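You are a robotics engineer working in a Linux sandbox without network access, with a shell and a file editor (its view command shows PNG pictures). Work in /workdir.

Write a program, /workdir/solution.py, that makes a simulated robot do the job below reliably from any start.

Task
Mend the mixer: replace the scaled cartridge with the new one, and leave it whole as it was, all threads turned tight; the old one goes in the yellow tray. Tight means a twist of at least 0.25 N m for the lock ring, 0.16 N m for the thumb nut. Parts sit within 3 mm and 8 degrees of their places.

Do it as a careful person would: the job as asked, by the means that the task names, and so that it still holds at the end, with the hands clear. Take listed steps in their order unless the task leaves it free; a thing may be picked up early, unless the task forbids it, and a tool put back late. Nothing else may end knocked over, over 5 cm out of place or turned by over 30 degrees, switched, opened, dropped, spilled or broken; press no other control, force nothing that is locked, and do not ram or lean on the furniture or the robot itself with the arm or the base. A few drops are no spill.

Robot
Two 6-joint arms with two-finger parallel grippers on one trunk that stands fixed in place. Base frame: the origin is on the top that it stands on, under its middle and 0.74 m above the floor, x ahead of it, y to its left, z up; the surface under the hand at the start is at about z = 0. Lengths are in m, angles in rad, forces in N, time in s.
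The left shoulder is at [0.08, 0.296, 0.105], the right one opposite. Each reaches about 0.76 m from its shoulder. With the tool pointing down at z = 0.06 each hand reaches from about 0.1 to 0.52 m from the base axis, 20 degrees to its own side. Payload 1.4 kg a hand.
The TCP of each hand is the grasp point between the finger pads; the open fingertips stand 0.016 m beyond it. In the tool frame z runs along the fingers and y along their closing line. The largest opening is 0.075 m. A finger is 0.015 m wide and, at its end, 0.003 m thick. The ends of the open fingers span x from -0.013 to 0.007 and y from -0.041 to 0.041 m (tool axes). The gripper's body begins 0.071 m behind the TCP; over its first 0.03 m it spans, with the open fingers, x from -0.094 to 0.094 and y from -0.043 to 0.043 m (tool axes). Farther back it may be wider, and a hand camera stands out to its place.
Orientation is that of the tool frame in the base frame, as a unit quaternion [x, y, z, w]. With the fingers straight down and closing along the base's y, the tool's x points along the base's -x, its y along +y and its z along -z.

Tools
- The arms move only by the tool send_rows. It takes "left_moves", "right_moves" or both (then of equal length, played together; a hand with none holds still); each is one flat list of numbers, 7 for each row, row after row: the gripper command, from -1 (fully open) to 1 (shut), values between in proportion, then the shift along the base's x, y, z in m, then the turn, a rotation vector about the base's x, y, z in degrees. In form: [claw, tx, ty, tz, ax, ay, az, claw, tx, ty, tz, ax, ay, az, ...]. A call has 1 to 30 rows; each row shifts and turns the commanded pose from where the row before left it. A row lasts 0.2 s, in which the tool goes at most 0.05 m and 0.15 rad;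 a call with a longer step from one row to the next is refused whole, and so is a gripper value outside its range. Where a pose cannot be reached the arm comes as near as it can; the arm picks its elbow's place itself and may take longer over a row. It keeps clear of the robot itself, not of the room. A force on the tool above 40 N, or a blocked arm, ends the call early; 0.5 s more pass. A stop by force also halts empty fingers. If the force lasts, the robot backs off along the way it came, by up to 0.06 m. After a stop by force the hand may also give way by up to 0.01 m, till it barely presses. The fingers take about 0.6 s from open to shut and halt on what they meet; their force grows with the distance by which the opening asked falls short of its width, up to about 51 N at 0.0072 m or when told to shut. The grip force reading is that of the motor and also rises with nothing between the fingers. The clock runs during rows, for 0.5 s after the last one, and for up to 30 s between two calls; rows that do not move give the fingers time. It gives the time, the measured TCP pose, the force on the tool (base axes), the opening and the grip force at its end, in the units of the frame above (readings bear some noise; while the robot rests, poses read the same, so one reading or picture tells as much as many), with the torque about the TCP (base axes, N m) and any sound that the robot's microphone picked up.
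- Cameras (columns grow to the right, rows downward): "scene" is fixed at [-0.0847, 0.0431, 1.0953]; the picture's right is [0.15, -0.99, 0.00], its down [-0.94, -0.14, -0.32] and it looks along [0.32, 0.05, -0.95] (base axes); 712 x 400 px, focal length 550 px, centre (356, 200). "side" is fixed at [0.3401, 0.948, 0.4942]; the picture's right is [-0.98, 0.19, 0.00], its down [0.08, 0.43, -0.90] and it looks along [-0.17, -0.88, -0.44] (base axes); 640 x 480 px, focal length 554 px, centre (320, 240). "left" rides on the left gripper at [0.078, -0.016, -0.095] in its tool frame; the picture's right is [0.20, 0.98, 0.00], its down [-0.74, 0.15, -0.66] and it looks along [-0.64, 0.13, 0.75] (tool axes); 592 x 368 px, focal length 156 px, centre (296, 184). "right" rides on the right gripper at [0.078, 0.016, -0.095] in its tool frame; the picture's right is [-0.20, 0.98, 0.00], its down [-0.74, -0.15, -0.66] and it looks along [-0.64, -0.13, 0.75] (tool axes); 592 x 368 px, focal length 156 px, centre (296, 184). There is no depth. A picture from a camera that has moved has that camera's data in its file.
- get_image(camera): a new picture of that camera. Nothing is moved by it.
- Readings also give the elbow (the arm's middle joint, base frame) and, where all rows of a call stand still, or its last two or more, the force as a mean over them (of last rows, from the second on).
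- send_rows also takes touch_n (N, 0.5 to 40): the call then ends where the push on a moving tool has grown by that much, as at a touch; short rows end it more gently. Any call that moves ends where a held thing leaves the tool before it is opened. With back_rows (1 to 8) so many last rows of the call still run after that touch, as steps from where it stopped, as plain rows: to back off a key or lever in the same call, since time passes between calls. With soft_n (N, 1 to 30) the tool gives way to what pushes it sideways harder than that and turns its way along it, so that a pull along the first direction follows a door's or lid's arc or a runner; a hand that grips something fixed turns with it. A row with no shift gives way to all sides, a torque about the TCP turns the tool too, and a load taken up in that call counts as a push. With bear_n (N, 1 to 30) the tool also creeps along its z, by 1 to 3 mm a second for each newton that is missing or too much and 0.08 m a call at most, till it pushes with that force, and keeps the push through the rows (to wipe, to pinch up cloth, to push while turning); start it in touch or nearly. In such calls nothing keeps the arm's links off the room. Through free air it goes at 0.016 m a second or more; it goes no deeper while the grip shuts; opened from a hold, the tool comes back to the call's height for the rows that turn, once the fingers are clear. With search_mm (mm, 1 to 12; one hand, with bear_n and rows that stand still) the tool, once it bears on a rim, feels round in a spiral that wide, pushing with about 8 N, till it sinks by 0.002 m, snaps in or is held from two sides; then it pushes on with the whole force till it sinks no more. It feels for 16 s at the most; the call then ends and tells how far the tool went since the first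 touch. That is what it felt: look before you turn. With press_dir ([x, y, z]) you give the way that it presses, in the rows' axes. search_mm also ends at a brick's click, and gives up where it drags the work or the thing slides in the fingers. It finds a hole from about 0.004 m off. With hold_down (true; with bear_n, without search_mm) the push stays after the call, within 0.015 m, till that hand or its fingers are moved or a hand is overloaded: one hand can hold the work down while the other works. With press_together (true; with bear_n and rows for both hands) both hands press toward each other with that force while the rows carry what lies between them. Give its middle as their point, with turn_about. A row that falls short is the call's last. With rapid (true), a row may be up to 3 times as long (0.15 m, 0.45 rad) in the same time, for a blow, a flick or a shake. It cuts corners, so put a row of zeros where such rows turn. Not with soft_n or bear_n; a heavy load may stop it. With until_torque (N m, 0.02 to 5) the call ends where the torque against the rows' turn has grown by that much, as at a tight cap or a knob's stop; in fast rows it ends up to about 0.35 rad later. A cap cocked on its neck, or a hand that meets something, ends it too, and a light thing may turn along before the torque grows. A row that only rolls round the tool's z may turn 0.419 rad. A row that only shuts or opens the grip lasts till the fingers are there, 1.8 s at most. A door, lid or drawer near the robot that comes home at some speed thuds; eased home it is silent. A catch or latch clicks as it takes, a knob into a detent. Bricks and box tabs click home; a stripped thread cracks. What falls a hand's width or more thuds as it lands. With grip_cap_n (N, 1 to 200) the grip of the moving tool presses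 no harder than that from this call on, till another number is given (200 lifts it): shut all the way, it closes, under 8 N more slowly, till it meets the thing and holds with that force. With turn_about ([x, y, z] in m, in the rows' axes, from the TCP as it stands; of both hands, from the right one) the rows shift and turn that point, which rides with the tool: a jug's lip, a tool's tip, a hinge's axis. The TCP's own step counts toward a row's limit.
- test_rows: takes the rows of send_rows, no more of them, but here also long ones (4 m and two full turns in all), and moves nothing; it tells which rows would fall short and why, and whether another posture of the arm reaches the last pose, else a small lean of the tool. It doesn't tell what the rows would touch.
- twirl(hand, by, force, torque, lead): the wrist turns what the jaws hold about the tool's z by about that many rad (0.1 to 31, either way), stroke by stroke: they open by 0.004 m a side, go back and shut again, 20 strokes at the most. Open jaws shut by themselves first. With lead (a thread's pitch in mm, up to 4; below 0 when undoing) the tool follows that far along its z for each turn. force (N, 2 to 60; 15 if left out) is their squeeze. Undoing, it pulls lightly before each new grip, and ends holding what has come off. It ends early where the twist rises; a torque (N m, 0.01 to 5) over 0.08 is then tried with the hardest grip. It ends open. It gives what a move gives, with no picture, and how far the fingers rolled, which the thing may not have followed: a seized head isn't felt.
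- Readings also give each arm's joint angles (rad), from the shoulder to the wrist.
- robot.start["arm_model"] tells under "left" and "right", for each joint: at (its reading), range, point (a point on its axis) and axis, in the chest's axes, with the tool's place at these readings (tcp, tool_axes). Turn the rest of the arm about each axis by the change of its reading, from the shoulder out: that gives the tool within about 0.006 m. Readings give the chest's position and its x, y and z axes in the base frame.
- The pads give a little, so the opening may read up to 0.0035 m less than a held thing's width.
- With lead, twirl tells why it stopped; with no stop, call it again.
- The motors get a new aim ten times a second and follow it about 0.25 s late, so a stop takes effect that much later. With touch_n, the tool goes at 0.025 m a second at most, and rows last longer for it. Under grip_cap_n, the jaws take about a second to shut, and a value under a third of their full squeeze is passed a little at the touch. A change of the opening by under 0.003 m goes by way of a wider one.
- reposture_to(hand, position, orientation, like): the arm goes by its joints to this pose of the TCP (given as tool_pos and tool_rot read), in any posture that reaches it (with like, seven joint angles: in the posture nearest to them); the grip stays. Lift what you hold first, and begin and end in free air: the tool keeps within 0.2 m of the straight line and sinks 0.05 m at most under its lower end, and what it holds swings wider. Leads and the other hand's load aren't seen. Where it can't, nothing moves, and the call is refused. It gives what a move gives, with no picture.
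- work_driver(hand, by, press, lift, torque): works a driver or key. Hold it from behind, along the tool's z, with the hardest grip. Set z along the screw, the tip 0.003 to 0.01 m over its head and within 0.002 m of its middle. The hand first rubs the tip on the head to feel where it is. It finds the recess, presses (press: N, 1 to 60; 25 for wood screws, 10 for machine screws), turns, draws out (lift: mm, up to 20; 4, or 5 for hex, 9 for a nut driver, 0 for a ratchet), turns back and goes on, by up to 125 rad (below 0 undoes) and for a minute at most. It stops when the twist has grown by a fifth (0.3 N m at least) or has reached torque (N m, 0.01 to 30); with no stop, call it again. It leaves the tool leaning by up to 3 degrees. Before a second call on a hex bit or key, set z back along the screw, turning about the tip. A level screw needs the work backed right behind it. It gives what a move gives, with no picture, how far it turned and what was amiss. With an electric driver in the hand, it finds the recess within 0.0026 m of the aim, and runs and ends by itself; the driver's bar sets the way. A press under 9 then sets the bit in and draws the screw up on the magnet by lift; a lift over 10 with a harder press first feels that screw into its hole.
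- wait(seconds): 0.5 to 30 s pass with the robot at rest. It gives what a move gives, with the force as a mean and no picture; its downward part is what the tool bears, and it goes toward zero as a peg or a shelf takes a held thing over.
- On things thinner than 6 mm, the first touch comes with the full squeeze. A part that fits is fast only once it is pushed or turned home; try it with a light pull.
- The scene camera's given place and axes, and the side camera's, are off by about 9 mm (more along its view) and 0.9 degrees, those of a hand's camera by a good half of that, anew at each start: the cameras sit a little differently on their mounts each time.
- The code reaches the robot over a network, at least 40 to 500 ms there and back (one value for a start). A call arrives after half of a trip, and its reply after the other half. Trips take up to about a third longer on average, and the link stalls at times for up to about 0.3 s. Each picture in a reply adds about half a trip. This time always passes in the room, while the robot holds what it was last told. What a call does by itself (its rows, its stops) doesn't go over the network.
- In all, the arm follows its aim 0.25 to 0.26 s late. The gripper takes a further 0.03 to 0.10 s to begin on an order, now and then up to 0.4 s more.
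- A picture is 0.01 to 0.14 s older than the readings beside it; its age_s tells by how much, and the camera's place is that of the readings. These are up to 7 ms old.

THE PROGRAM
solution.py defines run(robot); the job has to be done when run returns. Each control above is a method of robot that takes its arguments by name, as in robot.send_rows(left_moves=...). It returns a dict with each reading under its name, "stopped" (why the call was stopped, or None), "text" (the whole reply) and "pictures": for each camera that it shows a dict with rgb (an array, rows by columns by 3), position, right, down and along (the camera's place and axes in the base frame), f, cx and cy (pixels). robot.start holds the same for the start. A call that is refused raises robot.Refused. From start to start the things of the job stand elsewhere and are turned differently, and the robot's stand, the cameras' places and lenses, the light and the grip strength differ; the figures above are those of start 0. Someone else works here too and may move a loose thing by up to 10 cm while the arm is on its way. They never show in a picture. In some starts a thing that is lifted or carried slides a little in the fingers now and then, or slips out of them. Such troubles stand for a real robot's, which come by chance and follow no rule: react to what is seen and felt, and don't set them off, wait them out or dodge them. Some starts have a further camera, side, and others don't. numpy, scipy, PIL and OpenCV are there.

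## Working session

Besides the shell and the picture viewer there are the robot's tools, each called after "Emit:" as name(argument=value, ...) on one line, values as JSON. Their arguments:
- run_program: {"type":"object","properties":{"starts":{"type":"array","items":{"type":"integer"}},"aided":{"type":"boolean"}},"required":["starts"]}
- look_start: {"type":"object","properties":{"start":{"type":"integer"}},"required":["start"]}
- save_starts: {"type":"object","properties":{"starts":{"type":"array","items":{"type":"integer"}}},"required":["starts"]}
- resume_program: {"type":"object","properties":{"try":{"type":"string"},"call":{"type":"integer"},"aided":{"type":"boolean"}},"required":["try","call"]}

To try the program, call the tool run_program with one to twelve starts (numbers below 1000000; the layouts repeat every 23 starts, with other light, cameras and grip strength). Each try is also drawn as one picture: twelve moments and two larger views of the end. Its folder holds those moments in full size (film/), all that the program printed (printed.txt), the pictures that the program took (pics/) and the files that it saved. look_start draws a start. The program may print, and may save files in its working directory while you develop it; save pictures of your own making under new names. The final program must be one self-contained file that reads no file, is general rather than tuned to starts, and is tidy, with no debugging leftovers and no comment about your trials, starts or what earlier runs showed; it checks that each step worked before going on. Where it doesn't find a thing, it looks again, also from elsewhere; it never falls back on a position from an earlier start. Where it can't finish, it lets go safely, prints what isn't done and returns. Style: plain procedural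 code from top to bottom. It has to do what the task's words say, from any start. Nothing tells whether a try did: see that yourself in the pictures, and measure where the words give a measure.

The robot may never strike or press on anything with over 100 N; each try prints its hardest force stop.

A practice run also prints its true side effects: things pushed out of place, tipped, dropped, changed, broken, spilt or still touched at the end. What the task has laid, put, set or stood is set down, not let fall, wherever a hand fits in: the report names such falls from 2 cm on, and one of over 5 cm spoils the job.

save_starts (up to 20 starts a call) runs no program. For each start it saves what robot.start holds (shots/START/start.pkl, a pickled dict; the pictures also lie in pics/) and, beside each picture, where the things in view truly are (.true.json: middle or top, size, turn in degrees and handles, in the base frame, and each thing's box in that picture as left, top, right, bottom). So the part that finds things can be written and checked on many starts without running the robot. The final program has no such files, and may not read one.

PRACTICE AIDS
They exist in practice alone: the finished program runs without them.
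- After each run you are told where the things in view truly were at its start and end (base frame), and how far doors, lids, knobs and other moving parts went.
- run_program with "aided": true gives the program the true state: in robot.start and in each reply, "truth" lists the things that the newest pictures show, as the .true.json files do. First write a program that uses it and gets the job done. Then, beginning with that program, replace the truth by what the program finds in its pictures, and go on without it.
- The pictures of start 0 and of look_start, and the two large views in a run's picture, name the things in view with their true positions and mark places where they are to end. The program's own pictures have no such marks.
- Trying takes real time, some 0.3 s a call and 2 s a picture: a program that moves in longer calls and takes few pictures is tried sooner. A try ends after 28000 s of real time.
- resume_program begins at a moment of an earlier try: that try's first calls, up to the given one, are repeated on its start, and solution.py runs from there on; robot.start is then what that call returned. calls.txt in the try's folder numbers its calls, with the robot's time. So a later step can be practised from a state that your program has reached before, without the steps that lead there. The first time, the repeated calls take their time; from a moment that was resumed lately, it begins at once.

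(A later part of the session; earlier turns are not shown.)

```bash
cd /workdir && cat src/4_job.py
```

```text
# ---------------------------------------------------------------- holding parts

# Where parts are kept, and where they are gripped anew, as distances and azimuths from the arm's foot.
STORE = list(product(np.arange(.33, .455, .01), deg(np.arange(68, 103, 2))))
BENCH = list(product(np.arange(.25, .295, .01), deg(np.arange(76, 97, 2))))


def close_on(part, squeeze=FULL_GRIP, wider=.003):
    grip(0, squeeze)
    return -.003 < opening() - part.form.width < wider


def hold(part, position, axes):
    """Note that the fingers have a part that has this pose."""
    p, r = hand()
    if not part.form.keyed:
        axes = spin(heading(r))
    now.held = SimpleNamespace(part=part, width=opening(), position=r.T @ (position - p) * [1, 0, 1],
                               axes=r.T @ axes, turn=wrap(heading(r) - heading(axes)))
    part.place = None


def holding(position, axes):
    """The pose of the hand that gives the held part this pose."""
    r = axes @ now.held.axes.T
    return position - r @ now.held.position, r


def held_pose():
    p, r = hand()
    return p + r @ now.held.position, r @ now.held.axes


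def let_go(gap):
    now.held = None
    relax()
    grip(gap)
    rise()


def set_down(position, axes, move=travel):
    """Lower the held part until it stands, and leave it there."""
    part, (p, r) = now.held.part, holding(position, axes)
    move(p + UP * .014, r)
    if not press_down(p, r):
        raise Stuck(f"there is nothing to set the {part.name} on")
    position, axes = held_pose()
    part.place = position, axes if part.form.keyed else np.eye(3)
    let_go(part.form.gap)


def park(area=STORE, yaw=0):
    """Set the held part on a free spot, turned as nearly as can be by `yaw` from the line to the arm."""
    form = now.held.part.form
    yaw = (np.clip(wrap(yaw + now.held.turn), -deg(100), deg(100)) if form.keyed else 0) - now.held.turn
    spot = free_spot(np.vstack(form.solid) @ spin(yaw).T, area)
    set_down(*resting(form, spot, azimuth_of(spot) + yaw))


def feel_table(fit, position, axes):
    """Touch the table beside a part. That tells its height, which pictures confuse with its distance."""
    if press_down(position, axes):
        relax()
        p, r = hand()
        height = (np.vstack(fingers(opening())) @ r.T + p)[:, 2].min() - .0015
        gain = fit.covariance[2] / (fit.covariance[2, 2] + .0004 ** 2)
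        fit.x, fit.covariance = fit.x + gain * (height - fit.x[2]), fit.covariance - np.outer(gain, fit.covariance[2])


def take(part, fit):
    """Bring the open fingers around a part, watching it, and lift it. Gives the grip, or None."""
    form, (yaw, lean) = part.form, choose_grip(part)

    def pose(height=0):
        position, axes = resting(form, fit.x[:3], fit.x[3])
        return position + axes @ form.grip + UP * height, axes @ tool_axes(yaw, lean)

    swivel(*pose(top(form.solid) + .015 - form.grip[2]))
    fit = track(fit, look(on_plate())) or fit
    go(*pose(.003), .008)
    if top(form.solid) < .06:
        feel_table(fit, *pose())
    nudge(*pose(), 3)
    between_fingers = track(fit, look(on_plate()))
    adopt(part, between_fingers or fit)
    part.unsure |= not between_fingers
    if not close_on(part):
        return let_go(form.gap)
    hold(part, *part.place)
    rise()
    return yaw, lean


def fetch(part):
    """Take an upright part from the table. If it is ill seen or gripped there, it goes by way of the bench."""
    for _ in range(5):
        grip(part.form.gap)
        fit = inspect(part, part.forms[:1])
        chosen = fit and take(part, fit)
        if chosen and awkwardness(part, *chosen) < UNFIT and not part.unsure:
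            return
        if chosen:
            park(BENCH, -azimuth_of(mixer()[0]) * (part is NEW))
    raise Mishap(f"the {part.name} cannot be picked up")


# ---------------------------------------------------------------- standing up what has fallen over

ACROSS = deg(-72)                    # from the line to the arm: the heading at which the wrist can swing farthest
SWING = deg([-38, 52])               # the leans between which the hand keeps off the table


def tumble(part):
    """Set the held part down and turn it upright, by a quarter turn with each new grip."""
    form = part.form
    spot = free_spot(np.outer(np.linspace(-.08, .13, 12), spin(ACROSS)[:, 0]), BENCH)
    yaw = azimuth_of(spot) + ACROSS
    first, last = (tool_axes(yaw, lean) for lean in (SWING if abs(now.held.turn) < 1 else SWING[::-1]))
    axes = spin(yaw - now.held.turn)
    p, r = holding(at_height(spot - axes @ form.grip, 0), axes)
    travel(p + UP * .014, r)
    press_down(p, r)
    now.held, part.place = None, held_pose()
    lift = UP * np.linalg.norm(np.vstack(form.solid) - form.grip, axis=1).max()
    for _ in range(round(form.tilt / deg(90))):
        relax()
        pivot = hand()[0] - hand()[1] @ PAD
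        grip(form.width + .009)
        go(pivot + first @ PAD + UP * .005, first)
        nudge(pivot + first @ PAD, first, 2)
        if not close_on(part):
            break
        go(pivot + first @ PAD + lift, first, .01)
        go(pivot + last @ PAD + lift, last)
        press_down(pivot + last @ PAD, last)
    let_go(form.gap)


def lay_flat(part):
    """Set down the handle, held on its edge, so far over that it settles on its underside."""
    spot = free_spot(lathe((.03, 0), (.07, 0)), STORE)
    set_down(spot + UP * .008, spin(azimuth_of(spot)) @ turn([0, -deg(55), 0]) @ spin(deg(90) * part.form.edge))


def stand_up(part):
    """Find a part that may have fallen over, and leave it upright."""
    for _ in range(6):
        grip(max(form.gap for form in part.forms))
        fit = inspect(part, part.forms)
        if fit and not part.form.tilt:
            return
        if fit and take(part, fit):
            (lay_flat if part.form.edge else tumble)(part)
    raise Stuck(f"the {part.name} cannot be stood up")


# ---------------------------------------------------------------- working on the mixer

def centre(pose, tries=3):
    """Bring the hand to the pose that pose() gives, correcting by looks at the plate."""
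    for _ in range(tries):
        locate()
        if apart(hand()[0], pose()[0]) < .0007 and abs(hand()[0][2] - pose()[0][2]) < .0015:
            return
        nudge(*pose())


def in_mixer(height, yaw=0):
    base, axes = mixer()
    return base + UP * height, axes @ spin(yaw)


def rest_height(part):
    """The height of a part in the mixer before it is screwed down."""
    return part.seat + (part.thread.length if part.thread else 0)


def handle_turn():
    found, blueness = bearing([(look(), in_mixer(HANDLE.seat - .003)[0])], (DOTS[0] + DOTS[0].mean(0)) / 2)
    return wrap(found - heading(mixer()[1])) if blueness > .04 else 0


def grip_in_place(part, lean=LEAN, loose=False):
    """Grip a part on the mixer; a loose one may sit higher or askew. False if it is not there."""
    def seat():
        position, axes = in_mixer(rest_height(part), yaw)
        return position, axes @ turn([0, -DROOP * (part is HANDLE), 0])

    def pose(height):
        position, axes = seat()
        return position + axes @ part.form.grip + UP * height, axes @ tool_axes(roll, lean)

    yaw, roll = 0, 0 if part is HANDLE else azimuth_of(mixer()[0]) - heading(mixer()[1])
    grip(FULL_OPENING if loose else part.form.gap)
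    travel(*pose(.03))
    locate()
    if part is HANDLE:
        yaw = np.clip(handle_turn(), -1, 1)
        go(*pose(.03))
    go(*pose(0), .008)
    centre(lambda: pose(0), 2)
    if close_on(part, wider=.02 if loose else .003):
        hold(part, *seat())
    return bool(now.held)


def lift_off():
    p, r = hand()
    go(p + UP * .02, r, .004)
    rise()


def comes_off():
    """Pull lightly at what the fingers have; if it stays, ease back."""
    (p, r), width = hand(), opening()
    go(p + UP * .011, r, .006)
    if hand()[0][2] > p[2] + .005 and opening() > width - .003:
        return True
    if opening() > width - .003:
        go(p, r, .006)
    return False


def regrip(part, height, yaw, squeeze):
    """Open, turn the wrist back and grip a threaded part anew. Gives the point to turn about."""
    def point():
        return in_mixer(height)[0] + part.form.grip

    for _ in range(2):
        follow([part.form.gap] + arc(point(), heading(hand()[1]), yaw))
        centre(lambda: (point(), tool_axes(yaw)), 1)
        if close_on(part, squeeze):
            return point()
    part.place = mixer()
    now.fitted.remove(part)
    raise Mishap(f"the {part.name} is not on its thread")


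def unscrew(part):
    thread, middle = part.thread, azimuth_of(mixer()[0])
    first, last = middle - thread.swing, middle + thread.swing
    grip(part.form.gap)
    travel(in_mixer(part.seat + .02)[0] + part.form.grip, tool_axes(middle))
    locate()
    go(in_mixer(part.seat)[0] + part.form.grip, tool_axes(middle), .008)
    for turned in np.arange(0, 2 * thread.angle, 2 * thread.swing):
        height = part.seat + thread.length * min(turned / thread.angle, 1)
        follow(arc(regrip(part, height, first, FULL_GRIP), first, last))
        lift = in_mixer(height)[0] - hand()[0]
        if turned > thread.angle / 2 and comes_off():
            return hold(part, hand()[0] + lift, np.eye(3))
    raise Stuck(f"the {part.name} does not come off")


def take_off(part, lean=LEAN):
    if part.thread:
        unscrew(part)
    elif not grip_in_place(part, lean):
        raise Mishap(f"the {part.name} is not between the fingers")
    now.fitted.remove(part)
    lift_off()


def finds_slot():
    """Turn the cartridge to and fro under a light push until its lug drops into the slot or is felt in it."""
    position, axes = held_pose()
    for yaw in deg([4, -4, 8, -8, 13, -13, 20, -20]):
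        p, r = holding(position - UP * .007, spin(yaw) @ axes)
        go(p, r)
        if held_pose()[0][2] < position[2] - .002:
            return press_down(p, r, p[2] - .012)
        if abs(twist()) > .42:
            return go(*holding(position, axes))
    return False


def takes_thread(part):
    """Give the held part its first turn, and try it with a light pull."""
    held, now.held = now.held, None
    first = heading(hand()[1])
    follow(arc(hand()[0] - UP * .002, first, first - 2 * part.thread.swing))
    relax()
    loose = comes_off()
    now.held = held
    check_hold()
    return not loose


def is_seated(part):
    """Whether the held part, which has come to a stop, is in its place; it is helped over the last bit."""
    def excess():
        return held_pose()[0][2] - rest_height(part)

    if part is NEW and .002 < excess() < .014 and not finds_slot():
        return False
    if excess() < .008:
        press_down(*hand(), hand()[0][2] - .015, .014 if part is DOME else .009)
    relax()
    if part.thread:
        return excess() < .008 and takes_thread(part)
    return excess() < .0045


def lower_into_place(part):
    """Lower the held part onto its seat, trying a little to each side if it stops short."""
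    yaw = 0 if part.form.keyed else azimuth_of(mixer()[0]) - heading(mixer()[1])
    yaw += part.thread.swing if part.thread else 0

    def pose(height):
        position, axes = holding(*in_mixer(height, yaw))
        return position + spin(heading(axes)) @ [*shift, 0], axes

    shift, above = (0, 0), TRAVEL_HEIGHT - part.form.grip[2]
    travel(*pose(above))
    centre(lambda: pose(above - .012), 2)
    for shift in .0018 * np.array([(0, 0), (-1, 0), (1, 0), (0, 1), (0, -1), (-2, 0), (2, 0)]):
        go(*pose(part.entry), .006)
        centre(lambda: pose(part.entry))
        press_down(*pose(part.seat), pose(part.seat - .012)[0][2])
        if is_seated(part):
            return
        p, r = hand()
        go(at_height(p, max(p[2], pose(part.entry)[0][2]) + .006), r, .005)
    raise Mishap(f"the {part.name} does not go into its place")


def screw_down(part):
    """Turn a part down with a light grip that slips when it is snug, then tighten it with a hard one."""
    thread, middle = part.thread, azimuth_of(mixer()[0])
    first, last = middle + thread.swing, middle - thread.swing
    yaw, turned, idle = last, 2 * thread.swing, []
    while len(idle) < 6 or twist() < np.median(idle) + thread.snug:
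        if turned > 1.6 * thread.angle:
            raise Stuck(f"the {part.name} does not come tight")
        if yaw < last + .01:
            yaw = first
            point = regrip(part, part.seat + thread.length * max(1 - turned / thread.angle, 0), yaw, thread.clutch)
        step = min(yaw - last, deg(40))
        follow(arc(point - UP * .001, yaw, yaw - step))
        yaw, turned = yaw - step, turned + step
        idle.append(twist())
    for _ in range(3):
        relax()
        point = regrip(part, part.seat, middle + deg(25), FULL_GRIP)
        for yaw in np.arange(middle + deg(23), last, -deg(2)):
            follow(through([(point, tool_axes(yaw))]))
            if twist() > np.median(idle) + thread.tight:
                return
    raise Stuck(f"the {part.name} does not come tight")


def snap_home():
    """Press on the dome's top if it has not yet snapped on."""
    point, axes = in_mixer(DOME.seat + top(DOME_SHAPE))[0], tool_axes(azimuth_of(mixer()[0]))
    if "snap" not in now.heard:
        grip(.028)
        travel(point + UP * .012, axes)
        press_down(point, axes, point[2] - .006, .016)
        relax()
        if "snap" not in now.heard and hand()[0][2] > point[2] + .003:
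            raise Mishap("the cover dome does not snap on")


# ---------------------------------------------------------------- the job

def remove(part):
    if part in now.fitted:
        take_off(part)
    else:
        fetch(part)
    park()


def discard(part):
    """Take the old cartridge out and stand it in the tray."""
    find_tray()
    now.tray_lean = lean_for_tray()
    if part in now.fitted:
        take_off(part, now.tray_lean)
    else:
        fetch(part)
    for _ in range(4):
        before = now.tray[0]
        axes = spin(azimuth_of(before) - now.held.turn)
        travel(*holding(before + UP * .04, axes))
        if not see_tray():
            find_tray()
        elif apart(now.tray[0], before) < .03:
            return set_down((before + now.tray[0]) / 2 + UP * .004, axes, go)
    raise Mishap("the yellow tray is not where it was seen")


def put_on(part):
    fetch(part)
    now.heard = ""
    lower_into_place(part)
    now.held = None
    if part is DOME:
        let_go(part.form.gap)
        snap_home()
    now.fitted.append(part)
    if part.thread:
        screw_down(part)
    let_go(part.form.gap)


def straighten(part):
    """Turn the handle back over the spout if tightening the nut has dragged it along."""
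    for _ in range(3):
        travel(in_mixer(TRAVEL_HEIGHT)[0] + mixer()[1] @ at_height(part.form.grip, 0), tool_axes(heading(mixer()[1])))
        locate()
        if abs(handle_turn()) < deg(4.5):
            return
        if grip_in_place(part):
            go(*holding(held_pose()[0], spin(heading(mixer()[1]) - heading(held_pose()[1])) @ held_pose()[1]))
        let_go(part.form.gap)
    raise Stuck("the handle does not stay over the spout")


def recover(part):
    """After a mishap, leave the part upright on the table, unless it is still in its place."""
    if not now.held:
        at_mixer = apart(hand()[0], mixer()[0]) < .06
        let_go(FULL_OPENING)
        if part in now.fitted:
            return
        if at_mixer and not part.form.tilt:
            part.place = at_height(hand()[0], 0), np.eye(3)
            if not grip_in_place(part, loose=True):
                let_go(FULL_OPENING)
    if now.held:
        lift_off()
        park()
    stand_up(part)


def persist(step, part):
    """Do a step, and again after mishaps. False if they do not end."""
    for attempt in range(7):
        try:
            if attempt:
                recover(part)
            step(part)
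            return True
        except Mishap as mishap:
            print(f"Mishap: {mishap}.")
    return False


def get_ready(robot):
    vars(now).update(robot=robot, estimate=ESTIMATE_START.copy(), covariance=np.diag(ESTIMATE_SPREAD ** 2),
                     mount=np.zeros(6), claw=-1., squeeze=FULL_GRIP, held=None, heard="", tray=None, tray_lean=LEAN,
                     fitted=[OLD, RING, COLLAR, DOME, HANDLE, NUT])
    for part in PARTS:
        part.form, part.place, part.unsure = part.forms[0], None, False
    read_model(robot.start)
    note_reading(robot.start)
    now.aim = now.q


def look_around():
    p, r = hand()
    go(at_height(p, .2), tool_axes(heading(r), deg(20)), .012)
    relax()
    reposture("right", [.2, -.44, .22], tool_axes(deg(-45), deg(20)))
    for azimuth in deg([70, 90, 50]):
        travel(*station(azimuth))
        if calibrate_camera():
            break
    find_mixer()
    find_tray()
    find(NEW, NEW.forms[:1])


def withdraw():
    """Put down whatever is still held, and move the open hand clear."""
    with suppress(Stuck, now.robot.Refused):
        if now.held:
            park()
    with suppress(Stuck, now.robot.Refused):
        if now.held:
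            now.held = None
            press_down(*hand())
        let_go(FULL_OPENING)
        travel(*station(deg(70)))


def run(robot):
    steps = [(remove, part) for part in (NUT, HANDLE, DOME, COLLAR, RING)] + [(discard, OLD)]
    steps += [(put_on, part) for part in (NEW, RING, COLLAR, DOME, HANDLE, NUT)] + [(straighten, HANDLE)]
    get_ready(robot)
    try:
        look_around()
        for step, part in list(steps):
            if persist(step, part):
                steps.remove((step, part))
            elif step is not discard or part in now.fitted or now.held:
                raise Stuck(f"too many mishaps with the {part.name}")
    except (Stuck, robot.Refused) as trouble:
        print(f"Stopped: {trouble}.")
    withdraw()
    undone = ", ".join(f"{step.__name__.replace('_', ' ')} the {part.name}" for step, part in steps)
    print(f"Not done: {undone}." if steps else "The mixer is mended.")
```

```bash
cd /workdir && cat tools/L.py && cat dev/spy.py && cat dev/x3.py && cat tools/c1.py
```

```text
"""exec(open('tools/L.py').read()); L=load('024_start6'); pic=at(L,n) restores state before call n"""
import glob,pickle,copy,sys,os
for _f in sorted(glob.glob('/workdir/src/*.py')):exec(open(_f).read())
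np.set_printoptions(precision=4,suppress=True,linewidth=200)
def load(name):
    d=pickle.load(open(f'/workdir/runs/{name}/log.pkl','rb'));d['name']=name
    d['by']={c['n']:c for c in d['log']};return d
def truth(L,n):
    T={t['name']:t for t in L['start'].get('truth',[])}
    for c in L['log'][:n]:
        for t in c.get('truth',[]):T[t['name']]=t
    return T
def raw(c):return cv2.imdecode(np.frombuffer(c['picture']['rgb'],np.uint8),1)
def picture_of(c):
    p=c['picture'];return SimpleNamespace(rgb=balanced(raw(c)),f=p['f'],centre=np.array([p['cx'],p['cy']])-.5)
def at(L,n,after=False):
    global take_picture
    c=L['by'][n]
    st,parts=copy.deepcopy((L['by'][n+1]['before'] if n+1 in L['by'] else L['end']) if after else c['before'])
    by={p.name:p for p in PARTS}
    if isinstance(parts,dict):
        for name,(k,place) in parts.items():by[name].form,by[name].place=by[name].forms[k],place
        st['fitted']=[by[n_] for n_ in st['fitted']]
        st['held']=st['held'] and SimpleNamespace(**dict(st['held'],part=by[st['held']['part']]))
    else:
        for p in parts:by[p.name].place=p.place;by[p.name].form=by[p.name].forms[0]
        st['fitted']=[by[p.name] for p in st['fitted']]
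        if st.get('held'):st['held'].part=by[st['held'].part.name]
        st['tray']=None;st['tray_lean']=LEAN
    vars(now).clear();vars(now).update(st)
    rd=[d for d in L['log'][:n-(not after)] if 'left_tool_pos' in d]
    now.reading=rd[-1] if rd else L['start']
    if 'picture' in c:
        pic=picture_of(c);take_picture=lambda:pic;return pic
def pics(L,*words):return [c['n'] for c in L['log'] if 'picture' in c and all(w in c['stack'] for w in words)]
def draw(c,shapes=(),view=None,zoom=2,crop=None,text=''):
    im=cv2.resize(raw(c)[...,::-1],None,fx=zoom,fy=zoom,interpolation=cv2.INTER_CUBIC)
    for k,sh in enumerate(shapes):
        for piece in sh:
            px=(project(view,in_front(view,piece))+.5)*zoom-.5
            if len(px):cv2.polylines(im,[cv2.convexHull(np.round(px*16).astype(np.int32))],True,[(0,0,255),(255,0,255),(0,255,255),(255,255,0)][k%4],1,cv2.LINE_AA,4)
    if crop:x,y,w,h=[int(v*zoom) for v in crop];x=max(0,x);y=max(0,y);im=im[y:y+h,x:x+w]
    im=im.copy();cv2.putText(im,f"{c['n']} {text}",(4,16),0,.5,(255,255,255),1);return im
def mont(ims,cols,path):
    h=max(i.shape[0] for i in ims);w=max(i.shape[1] for i in ims);rows=-(-len(ims)//cols);o=np.zeros((rows*h,cols*w,3),np.uint8)
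    for k,i in enumerate(ims):o[k//cols*h:k//cols*h+i.shape[0],k%cols*w:k%cols*w+i.shape[1]]=i
    cv2.imwrite(path,o)
def calls(L,a,b):
    for c in L['log'][a-1:b]:
        at(L,c['n'],True);T={t['name']:(t.get('centre'),t.get('yaw'),t.get('tilt')) for t in c.get('truth',[])}
        print(c['n'],'/'.join(c['stack'][2:-1])[-50:],c['call'][:4],len(c['kw'].get('left_moves',[]))//7,(hand()[0]*1000).round(1),'w',c.get('left_gripper_width'),c.get('left_gripper_force'),'F',c.get('left_ft_force'),c.get('left_ft_torque'),c.get('stopped') or '',[l for l in c['text'].split('\n') if 'heard' in l],*[T.get(k) for k in WATCH])
WATCH=[]
def mcalls(L,a,b,name):
    """hand/held relative to the mixer axis (world axes), mm"""
    m=np.round([t for t in L['start']['truth'] if t['name']=='cover dome'][0]['centre'],2)*[1,1,0]
    for c in L['log'][a-1:b]:
        at(L,c['n'],True);t=truth(L,c['n'])[name];p=held_pose()[0] if now.held else hand()[0]
        print(c['n'],'/'.join(c['stack'][3:-1])[-34:].ljust(34),'est',((p-mixer()[0])*1000).round(1),'true',((t['centre']-m)*1000).round(),t['yaw'],t['tilt'],'aim-q',((now.aim-now.q)*1000).round().astype(int),'F',c.get('left_ft_force'),c.get('left_ft_torque',[0,0,''])[2],[l for l in c['text'].split('\n') if 'heard' in l] or '')

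# ---- development logger
import copy, functools, pickle, traceback, time as _time
_LOG, _T, _DEPTH = [], {}, [0]
_NAMES = {"old cartridge": "scaled cartridge", "handle": "mixer handle"}
_CENTRE = {"old cartridge": [-.00135, 0, .043], "new cartridge": [-.00135, 0, .043], "lock ring": [0, 0, .008], "limit collar": [0, 0, .0045],
           "cover dome": [0, 0, .0165], "handle": [-.032, 0, .01], "thumb nut": [0, 0, .008]}
_mm = lambda v: str(np.round(np.array(v, float) * 1000, 1).tolist()).replace(" ", "")
_idx = lambda part: [f is part.form for f in part.forms].index(True)


def _state():
    s = {k: v for k, v in vars(now).items() if k not in ("robot", "reading", "heard", "fitted", "held")}
    s["fitted"] = [p.name for p in now.fitted]
    s["held"] = now.held and dict(vars(now.held), part=now.held.part.name)
    return copy.deepcopy((s, {p.name: (_idx(p), p.place) for p in PARTS}))


def _restore(state):
    s, parts = copy.deepcopy(state)
    by = {p.name: p for p in PARTS}
    for name, (k, place) in parts.items(): by[name].form, by[name].place = by[name].forms[k], place
    s["fitted"] = [by[n] for n in s["fitted"]]
    s["held"] = s["held"] and SimpleNamespace(**dict(s["held"], part=by[s["held"]["part"]]))
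    vars(now).update(s)


class _Spy:
    def __init__(self, robot):
        self._r, self.start, self.Refused, self.n = robot, robot.start, robot.Refused, 0
        for t in robot.start.get("truth", []): _T[t["name"]] = t

    def __getattr__(self, name):
        def call(**kw):
            before = _state()
            stack = [f.name for f in traceback.extract_stack()[:-1] if f.name in globals() and not f.name.startswith("_")]
            try: r = getattr(self._r, name)(**kw)
            except self.Refused as e:
                _say("REFUSED", name, stack[-4:], e); raise
            self.n += 1
            d = {k: v for k, v in r.items() if k != "pictures"}
            d.update(n=self.n, call=name, kw=kw, before=before, stack=stack)
            for cam, p in r.get("pictures", {}).items():
                d["picture"] = {**p, "rgb": cv2.imencode(".png", np.asarray(p["rgb"]))[1].tobytes()}
            _LOG.append(d)
            for t in r.get("truth", []): _T[t["name"]] = dict(t, n=self.n)
            extra = [l for l in r["text"].split("\n") if l and not l.startswith(("t:", "left_", "right_", "chest", "left joints", "right joints"))]
            if name == "send_rows" and (extra or r["stopped"]) or r.get("stopped"): _say("!!", stack[-4:], r["stopped"], str(extra)[:300])
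            return r
        return call


def _say(*a):
    with open("trace.txt", "a") as f:
        print("%4d %s" % (getattr(getattr(now, "robot", None), "n", 0), " " * _DEPTH[0]), *a, file=f)


def _true(part):
    return _T.get(_NAMES.get(part.name, part.name))


def _middle(part, form):
    axes = turn(form.tilt * np.array([form.edge, not form.edge, 0]))
    whole = np.vstack(part.forms[0].solid if form.tilt == 0 or part not in (OLD, NEW) else [BARREL] + NECK + SPINDLE)
    return axes @ _CENTRE[part.name] - UP * (whole @ axes.T)[:, 2].min()


def _err(part, position, axes, form=None):
    t = _true(part)
    if not t: return "-"
    form = form or part.form
    c = position + axes @ _middle(part, form)
    m = _T.get("_m")
    if m is not None and apart(c, mixer()[0]) < .05: c = c - mixer()[0] + m
    return "true-est %s yaw %.0f tilt %s age %d" % (_mm((t["centre"] - c) @ spin(heading(hand()[1]))), np.degrees(wrap(deg(t["yaw"] + 90) - heading(axes))) * form.keyed, t["tilt"], now.robot.n - t.get("n", 0))


def _held():
    return ("HELD " + _err(now.held.part, *held_pose())) if now.held else ""


def _wrap(name, after=None, enter=False):
    f = globals()[name]

    @functools.wraps(f)
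    def _g(*a, **k):
        if enter:
            _say(name, getattr(a[0], "name", "") if a else "", "t=%.0f" % now.reading["t"] if hasattr(now, "reading") else ""); _DEPTH[0] += 1
        try: r = f(*a, **k)
        except Stuck as e:
            if not hasattr(e, "said"): e.said = True; _say("RAISE", type(e).__name__, e)
            raise
        finally: _DEPTH[0] -= enter
        if after: _say(name, after(r, *a))
        return r
    globals()[name] = _g


def _rel():
    return _mm((hand()[0] - mixer()[0]) @ spin(heading(hand()[1])))


def _fit(r):
    if not r: return "none"
    part = next(p for p in PARTS if any(f is r.form for f in p.forms))
    return "%s/%.0f n=%d share %.2f score %.2f x %s size %.3f %s" % (part.name, np.degrees(r.form.tilt), getattr(r, "count", 0), getattr(r, "share", 0), getattr(r, "score", 0), _mm(r.x[:3]), r.x[4], _err(part, *resting(r.form, r.x[:3], r.x[3]), r.form))


def _where(part):
    t = _true(part)
    return "%s %s yaw %s tilt %s age %d" % (part.name, t["centre"], t["yaw"], t["tilt"], now.robot.n - t.get("n", 0)) if t else ""


_F = {}
_fo = fit_outline
def fit_outline(*a):
    _F["f"] = _fo(*a); return _F["f"]
for _n in ("remove", "put_on", "park", "discard", "fetch", "take", "lower_into_place", "screw_down", "find_mixer", "finds_slot", "recover", "stand_up", "tumble", "lay_flat", "straighten", "withdraw"):
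    if _n in globals(): _wrap(_n, enter=True)
_wrap("calibrate_camera", lambda r: "%s %s share %.2f" % (r, _mm(now.mount), _F["f"].share))
_wrap("locate", lambda r, *a: "%s%d %.2f hand %s play %s %s" % ("" if r else "FAILED ", _F["f"].count, _F["f"].share, _rel(), np.round(now.estimate[LASTING:] * 1000).astype(int).tolist(), _held()))
_wrap("find_mixer", lambda r: _mm(now.estimate[:LASTING]))
_wrap("search", lambda r, *a: _fit(r) + ("" if r else " " + _where(a[0])))
_cmp, _SC = compare, []
def compare(*a):
    r = _cmp(*a); _SC.append(r.score); return r
_rec = recognise
def recognise(part, forms, views, near):
    del _SC[:]; r = _rec(part, forms, views, near)
    if len(views) > 1 or len(forms) > 1: _say("recognise", len(views), np.round(_SC, 2).tolist(), _fit(r))
    return r
_wrap("track", lambda r, *a: _fit(r))
_wrap("inspect", lambda r, *a: _fit(r))
_wrap("feel_table", lambda r, fit, *a: "z %.1f lowest %.1f %s" % (1000 * fit.x[2], 1000 * (np.vstack(fingers(opening())) @ hand()[1].T + hand()[0])[:, 2].min(), _fit(fit)))
_wrap("hold", lambda r, *a: "%s %s" % (_mm(now.held.position), _held()))
_wrap("bearing", lambda r, *a: "%.0f blue %.2f true %s" % (np.degrees(r[0]), r[1], [float(np.degrees(wrap(deg(_T[k]["yaw"] + 90))).round()) for k in ("new cartridge", "mixer handle") if k in _T]))
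_wrap("choose_grip", lambda r, part: "%s roll %.0f" % (np.degrees(r).round(), np.degrees(wrap(heading(part.place[1]) + r[0] - azimuth_of(part.place[0])))))
_wrap("close_on", lambda r, part, *a: "%s w %.4f f %.0f hand %s" % (r, opening(), now.reading["left_gripper_force"], _rel() if apart(hand()[0], mixer()[0]) < .05 else _mm(hand()[0])))
_wrap("press_down", lambda r, *a: "%s z %.1f F %s %s" % (r, 1000 * held_pose()[0][2] if now.held else 1000 * hand()[0][2], now.reading["left_ft_force"], _held()))
_wrap("comes_off", lambda r: "%s %s" % (r, _where(_T["_last"]) if "_last" in _T else ""))
_wrap("is_seated", lambda r, part: "%s %s" % (r, _where(part)))
_wrap("let_go", lambda r, *a: _where(_T["_last"]) if "_last" in _T else "")
_wrap("free_spot", lambda r, *a: _mm(r))
_wrap("see_tray", lambda r: "%s true %s" % (r and _mm(now.tray[0]), _T.get("scrap tray", {}).get("centre")))
_wrap("screw_down", lambda r, part: "Tz %s" % [d["left_ft_torque"][2] for d in _LOG if d["stack"][-3:-1] == ["screw_down", "follow"] and d["before"][0]["fitted"][-1] == part.name])
_persist = persist
def persist(step, part):
    _T["_last"] = part; return _persist(step, part)
_run = run
def run(robot):
    spy = _Spy(robot)
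    if "thumb nut" in _T: _T["_m"] = at_height(_T["thumb nut"]["centre"], 0).round(2)
    t0 = _time.time()
    try: _run(spy)
    except Exception: print(traceback.format_exc()[-900:])
    finally:
        _say("end t=%.0f real %.0f cpu %.0f est %s" % (now.reading["t"], _time.time() - t0, _time.process_time(), _mm(now.estimate[:LASTING])))
        pickle.dump(dict(start={k: v for k, v in robot.start.items() if k != "pictures"}, log=_LOG, end=_state()), open("log.pkl", "wb"))


# ---- experiment: forced slip-outs
import random as _random
_X = dict(left=None, done=set(), step=None)
_P = .6
_hold0 = hold
def hold(part, *a):
    _hold0(part, *a)
    _X["left"] = None
    if _X["step"] not in _X["done"]:
        _X["done"].add(_X["step"])
        if _X["rng"].random() < _P and _X["step"][0] != "straighten":
            _X["left"] = _X["rng"].randint(5, 26)
_persist0 = persist
def persist(step, part):
    _X["step"] = step.__name__, part.name
    return _persist0(step, part)
_send0 = send
def send(rows, **options):
    if _X["left"] is not None and now.held:
        if _X["left"] < len(rows) - 1:
            k, _X["left"] = _X["left"], None
            claw = 1 - 2 * min(opening() + .009, .075) / .075
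            rest = (list(rows[k:k + 2]) + [[0] * 7] * 2)[:3]
            _say("FORCED DROP", now.held.part.name, "row", k)
            print("FORCED", now.robot.n, now.held.part.name, end=" ")
            _send0(list(rows[:k]) + [[claw] + list(r[1:]) for r in rest[:2]] + [[claw] + [0] * 6] + [[1] + [0] * 6] * 3)
            now.aim = now.q
            _say("   at", _rel(), _mm(hand()[0]), opening())
            return False
        _X["left"] -= len(rows) - 1
    return _send0(rows, **options)
_run0 = run
def run(robot):
    _X["rng"] = _random.Random(int(1e6 * sum(robot.start["left_tool_pos"])) + _SEED)
    _run0(robot)
_SEED = 1
"""scores of forms under different colours, for inspect groups and first search pictures"""
exec(open('/workdir/tools/L.py').read())
from multiprocessing import Pool
NM={"old cartridge": "scaled cartridge", "handle": "mixer handle"}
part=globals()[sys.argv[1]];cols=sys.argv[2].split(',');k=NM.get(part.name,part.name)
def one(name):
    L=load(name);out=[]
    ns=[n for n in pics(L,'inspect') if 'search' not in L['by'][n]['stack']]
    groups=[]
    for n in ns:
        if groups and n-groups[-1][-1]<=2: groups[-1].append(n)
        else: groups.append([n])
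    for g in groups:
        at(L,g[0]);t=truth(L,g[-1]).get(k)
        if not part.place or not t or apart(hand()[0],t['centre'])>.04 or apart(hand()[0],middle_of(placed(part.form.solid,*part.place)))>.012 or t['centre'][2]>.05: continue
        near=middle_of(placed(part.form.solid,*part.place))
        s=max(n for n in pics(L,'search') if n<g[0])
        for kind,gg in (('far',[s]),('near',g)):
            vs=[]
            for n in gg: at(L,n);vs.append(blinkered(look(on_plate()),fixtures()+loose_things(part)))
            line='%-14s %4d %-4s tilt %3d '%(name,gg[0],kind,t['tilt'])
            for c in cols:
                part.colour=c
                line+=' | '+c+' '+' '.join('%.2f'%compare(part,f,vs,near).score for f in part.forms)
            out.append(line)
    return out
names=sorted(os.path.basename(os.path.dirname(p)) for a in sys.argv[3:] for p in glob.glob(f'/workdir/runs/{a}*/log.pkl'))
with Pool(2) as P: R=sum(P.map(one,names),[])
for kind in ('far ','near'):
    for l in R:
        if kind in l: print(l)
```

```bash
cd /workdir && grep -h "free_spot" runs/038_*/trace.txt | awk '{print $NF}' | tr -d '[]' | python3 -c "
import sys,numpy as np
P=np.array([[float(v) for v in l.split(',')] for l in sys.stdin])/1000
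r=np.hypot(P[:,0]-.06,P[:,1]-.3);az=np.degrees(np.arctan2(P[:,1]-.3,P[:,0]-.06))
print([(round(a,2),round(b)) for a,b in zip(r,az)])
"; grep -n "RAISE\|choose_grip\|!!\|REFUSED\|inspect\|search" runs/038_start2006/trace.txt | sed -n 20,80p | cut -c1-230
```

```text
155: 310    search lock ring/180 n=0 share 0.00 score 0.77 x [186.0,220.0,0.0] size 0.000 true-est [27.3,0.7,-0.0] yaw 0 tilt 180 age 0
156: 310    choose_grip [-30.   0.] roll 2
161: 317    inspect lock ring/180 n=0 share 0.00 score 0.73 x [187.0,219.7,0.0] size 0.000 true-est [20.8,-16.0,-0.0] yaw 0 tilt 180 age 0
163: 317     choose_grip [-30.   0.] roll 2
164: 318     !! ['take', 'swivel', 'follow', 'send'] stopped in row 13 (left hand): the force on the tool passed its limit at 40 N (the readings are from after the stop); the commanded pose is now the measured one ['stops so far: 
166: 320     !! ['take', 'go', 'follow', 'send'] None ['stops so far: 1, the hardest at 40 N']
167: 321     !! ['press_down', 'go', 'follow', 'send'] None ['stops so far: 1, the hardest at 40 N']
171: 327     !! ['close_on', 'grip', 'follow', 'send'] None ['stops so far: 1, the hardest at 40 N']
173: 329     !! ['let_go', 'grip', 'follow', 'send'] None ['stops so far: 1, the hardest at 40 N']
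174: 330     !! ['rise', 'go', 'follow', 'send'] None ['stops so far: 1, the hardest at 40 N']
176: 331    !! ['stand_up', 'grip', 'follow', 'send'] None ['stops so far: 1, the hardest at 40 N']
177: 332    !! ['find', 'travel', 'follow', 'send'] None ['stops so far: 1, the hardest at 40 N']
178: 334    search none lock ring [0.213, 0.216, 0.008] yaw -27.0 tilt 180 age 0
179: 335    !! ['find', 'travel', 'follow', 'send'] None ['stops so far: 1, the hardest at 40 N']
182: 337    search lock ring/0 n=0 share 0.00 score 0.78 x [184.0,221.0,0.0] size 0.000 true-est [29.4,-0.1,0.0] yaw 0 tilt 180 age 0
183: 337    choose_grip [-30.  13.] roll 3
184: 338    !! ['inspect', 'travel', 'follow', 'send'] None ['stops so far: 1, the hardest at 40 N']
185: 341    !! ['inspect', 'swivel', 'follow', 'send'] None ['stops so far: 1, the hardest at 40 N']
186: 343    !! ['inspect', 'swivel', 'follow', 'send'] None ['stops so far: 1, the hardest at 40 N']
191: 344    inspect lock ring/180 n=0 share 0.00 score 0.73 x [186.7,219.7,0.0] size 0.000 true-est [21.1,-16.2,-0.0] yaw 0 tilt 180 age 0
193: 344     choose_grip [-30.   0.] roll 2
194: 345     !! ['take', 'swivel', 'follow', 'send'] None ['stops so far: 1, the hardest at 40 N']
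196: 347     !! ['take', 'go', 'follow', 'send'] None ['stops so far: 1, the hardest at 40 N']
197: 348     !! ['press_down', 'go', 'follow', 'send'] None ['stops so far: 1, the hardest at 40 N']
201: 354     !! ['close_on', 'grip', 'follow', 'send'] None ['stops so far: 1, the hardest at 40 N']
203: 356     !! ['let_go', 'grip', 'follow', 'send'] None ['stops so far: 1, the hardest at 40 N']
204: 357     !! ['rise', 'go', 'follow', 'send'] None ['stops so far: 1, the hardest at 40 N']
206: 358    !! ['stand_up', 'grip', 'follow', 'send'] None ['stops so far: 1, the hardest at 40 N']
207: 359    !! ['find', 'travel', 'follow', 'send'] None ['stops so far: 1, the hardest at 40 N']
208: 361    search none lock ring [0.213, 0.216, 0.008] yaw -27.0 tilt 180 age 0
209: 362    !! ['find', 'travel', 'follow', 'send'] None ['stops so far: 1, the hardest at 40 N']
212: 364    search lock ring/0 n=0 share 0.00 score 0.78 x [184.0,223.0,0.0] size 0.000 true-est [29.8,-1.9,0.0] yaw 0 tilt 180 age 0
213: 364    choose_grip [-30.  13.] roll 2
214: 365    !! ['inspect', 'travel', 'follow', 'send'] None ['stops so far: 1, the hardest at 40 N']
215: 368    !! ['inspect', 'swivel', 'follow', 'send'] None ['stops so far: 1, the hardest at 40 N']
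216: 370    !! ['inspect', 'swivel', 'follow', 'send'] None ['stops so far: 1, the hardest at 40 N']
221: 371    inspect lock ring/180 n=0 share 0.00 score 0.75 x [186.7,220.0,0.0] size 0.000 true-est [20.9,-16.5,-0.0] yaw 0 tilt 180 age 0
223: 371     choose_grip [-30.   0.] roll 2
224: 372     !! ['take', 'swivel', 'follow', 'send'] stopped in row 14 (left hand): the force on the tool passed its limit at 40 N (the readings are from after the stop); the commanded pose is now the measured one ['stops so far: 
226: 374     !! ['take', 'go', 'follow', 'send'] None ['stops so far: 2, the hardest at 40 N']
227: 375     !! ['press_down', 'go', 'follow', 'send'] None ['stops so far: 2, the hardest at 40 N']
231: 381     !! ['close_on', 'grip', 'follow', 'send'] None ['stops so far: 2, the hardest at 40 N']
233: 383     !! ['let_go', 'grip', 'follow', 'send'] None ['stops so far: 2, the hardest at 40 N']
234: 384     !! ['rise', 'go', 'follow', 'send'] None ['stops so far: 2, the hardest at 40 N']
236: 385    !! ['stand_up', 'grip', 'follow', 'send'] None ['stops so far: 2, the hardest at 40 N']
237: 386    !! ['find', 'travel', 'follow', 'send'] None ['stops so far: 2, the hardest at 40 N']
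238: 388    search none lock ring [0.213, 0.216, 0.008] yaw -27.0 tilt 180 age 0
239: 389    !! ['find', 'travel', 'follow', 'send'] None ['stops so far: 2, the hardest at 40 N']
241: 391    search lock ring/0 n=0 share 0.00 score 0.77 x [183.0,221.0,0.0] size 0.000 true-est [30.4,0.2,0.0] yaw 0 tilt 180 age 0
242: 391    choose_grip [-30.  13.] roll 3
243: 392    !! ['inspect', 'travel', 'follow', 'send'] None ['stops so far: 2, the hardest at 40 N']
244: 395    !! ['inspect', 'swivel', 'follow', 'send'] None ['stops so far: 2, the hardest at 40 N']
245: 397    !! ['inspect', 'swivel', 'follow', 'send'] None ['stops so far: 2, the hardest at 40 N']
250: 398    inspect lock ring/180 n=0 share 0.00 score 0.72 x [186.7,220.7,0.0] size 0.000 true-est [20.6,-17.1,-0.0] yaw 0 tilt 180 age 0
252: 398     choose_grip [-30.   0.] roll 2
253: 399     !! ['take', 'swivel', 'follow', 'send'] stopped in row 13 (left hand): the force on the tool passed its limit at 40 N (the readings are from after the stop); the commanded pose is now the measured one ['stops so far: 
255: 401     !! ['take', 'go', 'follow', 'send'] None ['stops so far: 3, the hardest at 40 N']
256: 402     !! ['press_down', 'go', 'follow', 'send'] None ["left hand out of reach, approached as far as the arm can: row 1 (row 1: the arm would meet the robot's body; short by 0.03 m and 0.087 rad)", 'stops so far: 3, the hard
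260: 408     !! ['close_on', 'grip', 'follow', 'send'] None ['stops so far: 3, the hardest at 40 N']
262: 410     !! ['let_go', 'grip', 'follow', 'send'] None ['stops so far: 3, the hardest at 40 N']
263: 411     !! ['rise', 'go', 'follow', 'send'] None ['stops so far: 3, the hardest at 40 N']Traceback (most recent call last):
  File "<string>", line 3, in <module>
    P=np.array([[float(v) for v in l.split(',')] for l in sys.stdin])/1000
                 ~~~~~^^^
ValueError: could not convert string to float: "one'\n"
```

```bash
cd /workdir && ls runs | tail -30; ls tools dev; cat tools/s5.py; cat tools/s4.py
```

```text
034_start3
034_start8
035_start0
035_start1
035_start10
035_start12
035_start14
035_start17
035_start19
035_start2
035_start21
035_start22
035_start6
035_start8
036_start17
037_start21
037_start3
037_start9
038_start2000
038_start2001
038_start2002
038_start2003
038_start2004
038_start2005
038_start2006
038_start2007
038_start2008
038_start2009
038_start2010
038_start2011
dev:
an.py
base.py
base_old.py
e1.py
e10.py
e11.py
e12.py
e13.py
e14.py
e15.py
e2.py
e3.py
e4.py
e5.py
e6.py
e7.py
e8.py
e9.py
jo.py
km.py
loc.py
loc_old.py
mock.py
plate1.py
plate2.py
plate3.py
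plate4.py
plate5.py
r1.py
spy.py
spy_old.py
tips1.py
tips2.py
x1.py
x2.py
x3.py
x4.py
x5.py
x6.py
x7.py

tools:
L.py
L_old.py
M.py
V.py
ana.py
c1.py
crop.py
drops.py
gal.py
ins.py
jd.py
kin.py
lay.py
lint.py
m1.py
m2.py
m3.py
m4.py
mont.py
moved.py
old.py
p.sh
plot.py
poses27.py
rec.py
s1.py
s2.py
s3.py
s4.py
s5.py
sets.py
vis.py
"""why does search fail: run/start:n:PART"""
exec(open('/workdir/tools/L.py').read())
ims=[]
for key in sys.argv[1:]:
    run,n,pn=key.split(':');r,st=run.split('/');L=load(f'{r}_start{st}');at(L,int(n));part=globals()[pn]
    view, known, body = look(), fixtures() + loose_things(part), part.forms[0].solid[:1]
    points = GRID + UP * .8 * top(body)
    barred, view = barred_cells(view, points, known), blinkered(view, known)
    raw_=colour_map(view, part.mark, points)
    own = cv2.morphologyEx(np.float32((raw_ > .6) & ~barred), cv2.MORPH_CLOSE, disc(8))
    doubt = distances(part.place[0]) / 4
    other=colour_map(view, "any", points)
    scores = likeness(own, other, body) - doubt
    print(key,part.place[0],[(round(float(s),2),p[:2].round(3).tolist(),round(recognise(part,part.forms[:1],[view],p).score,2)) for s,p,_ in peaks([scores],3)])
    i,j=cells(part.place[0]);im=np.uint8(255*np.dstack([barred,raw_,other]))[i-50:i+50,j-50:j+50]
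    ims.append(cv2.resize(im,None,fx=5,fy=5,interpolation=0))
mont(ims,3,'/workdir/v/a.png')
"""show whole station pictures: run/start:n ..."""
exec(open('/workdir/tools/L.py').read())
ims=[]
for key in sys.argv[1:]:
    run,n=key.split(':');r,st=run.split('/');L=load(f'{r}_start{st}');at(L,int(n));v=look()
    ims.append(draw(L['by'][int(n)],[fixtures(),loose_things()],v,1,None,key))
mont(ims,3,'/workdir/v/a.png')
```

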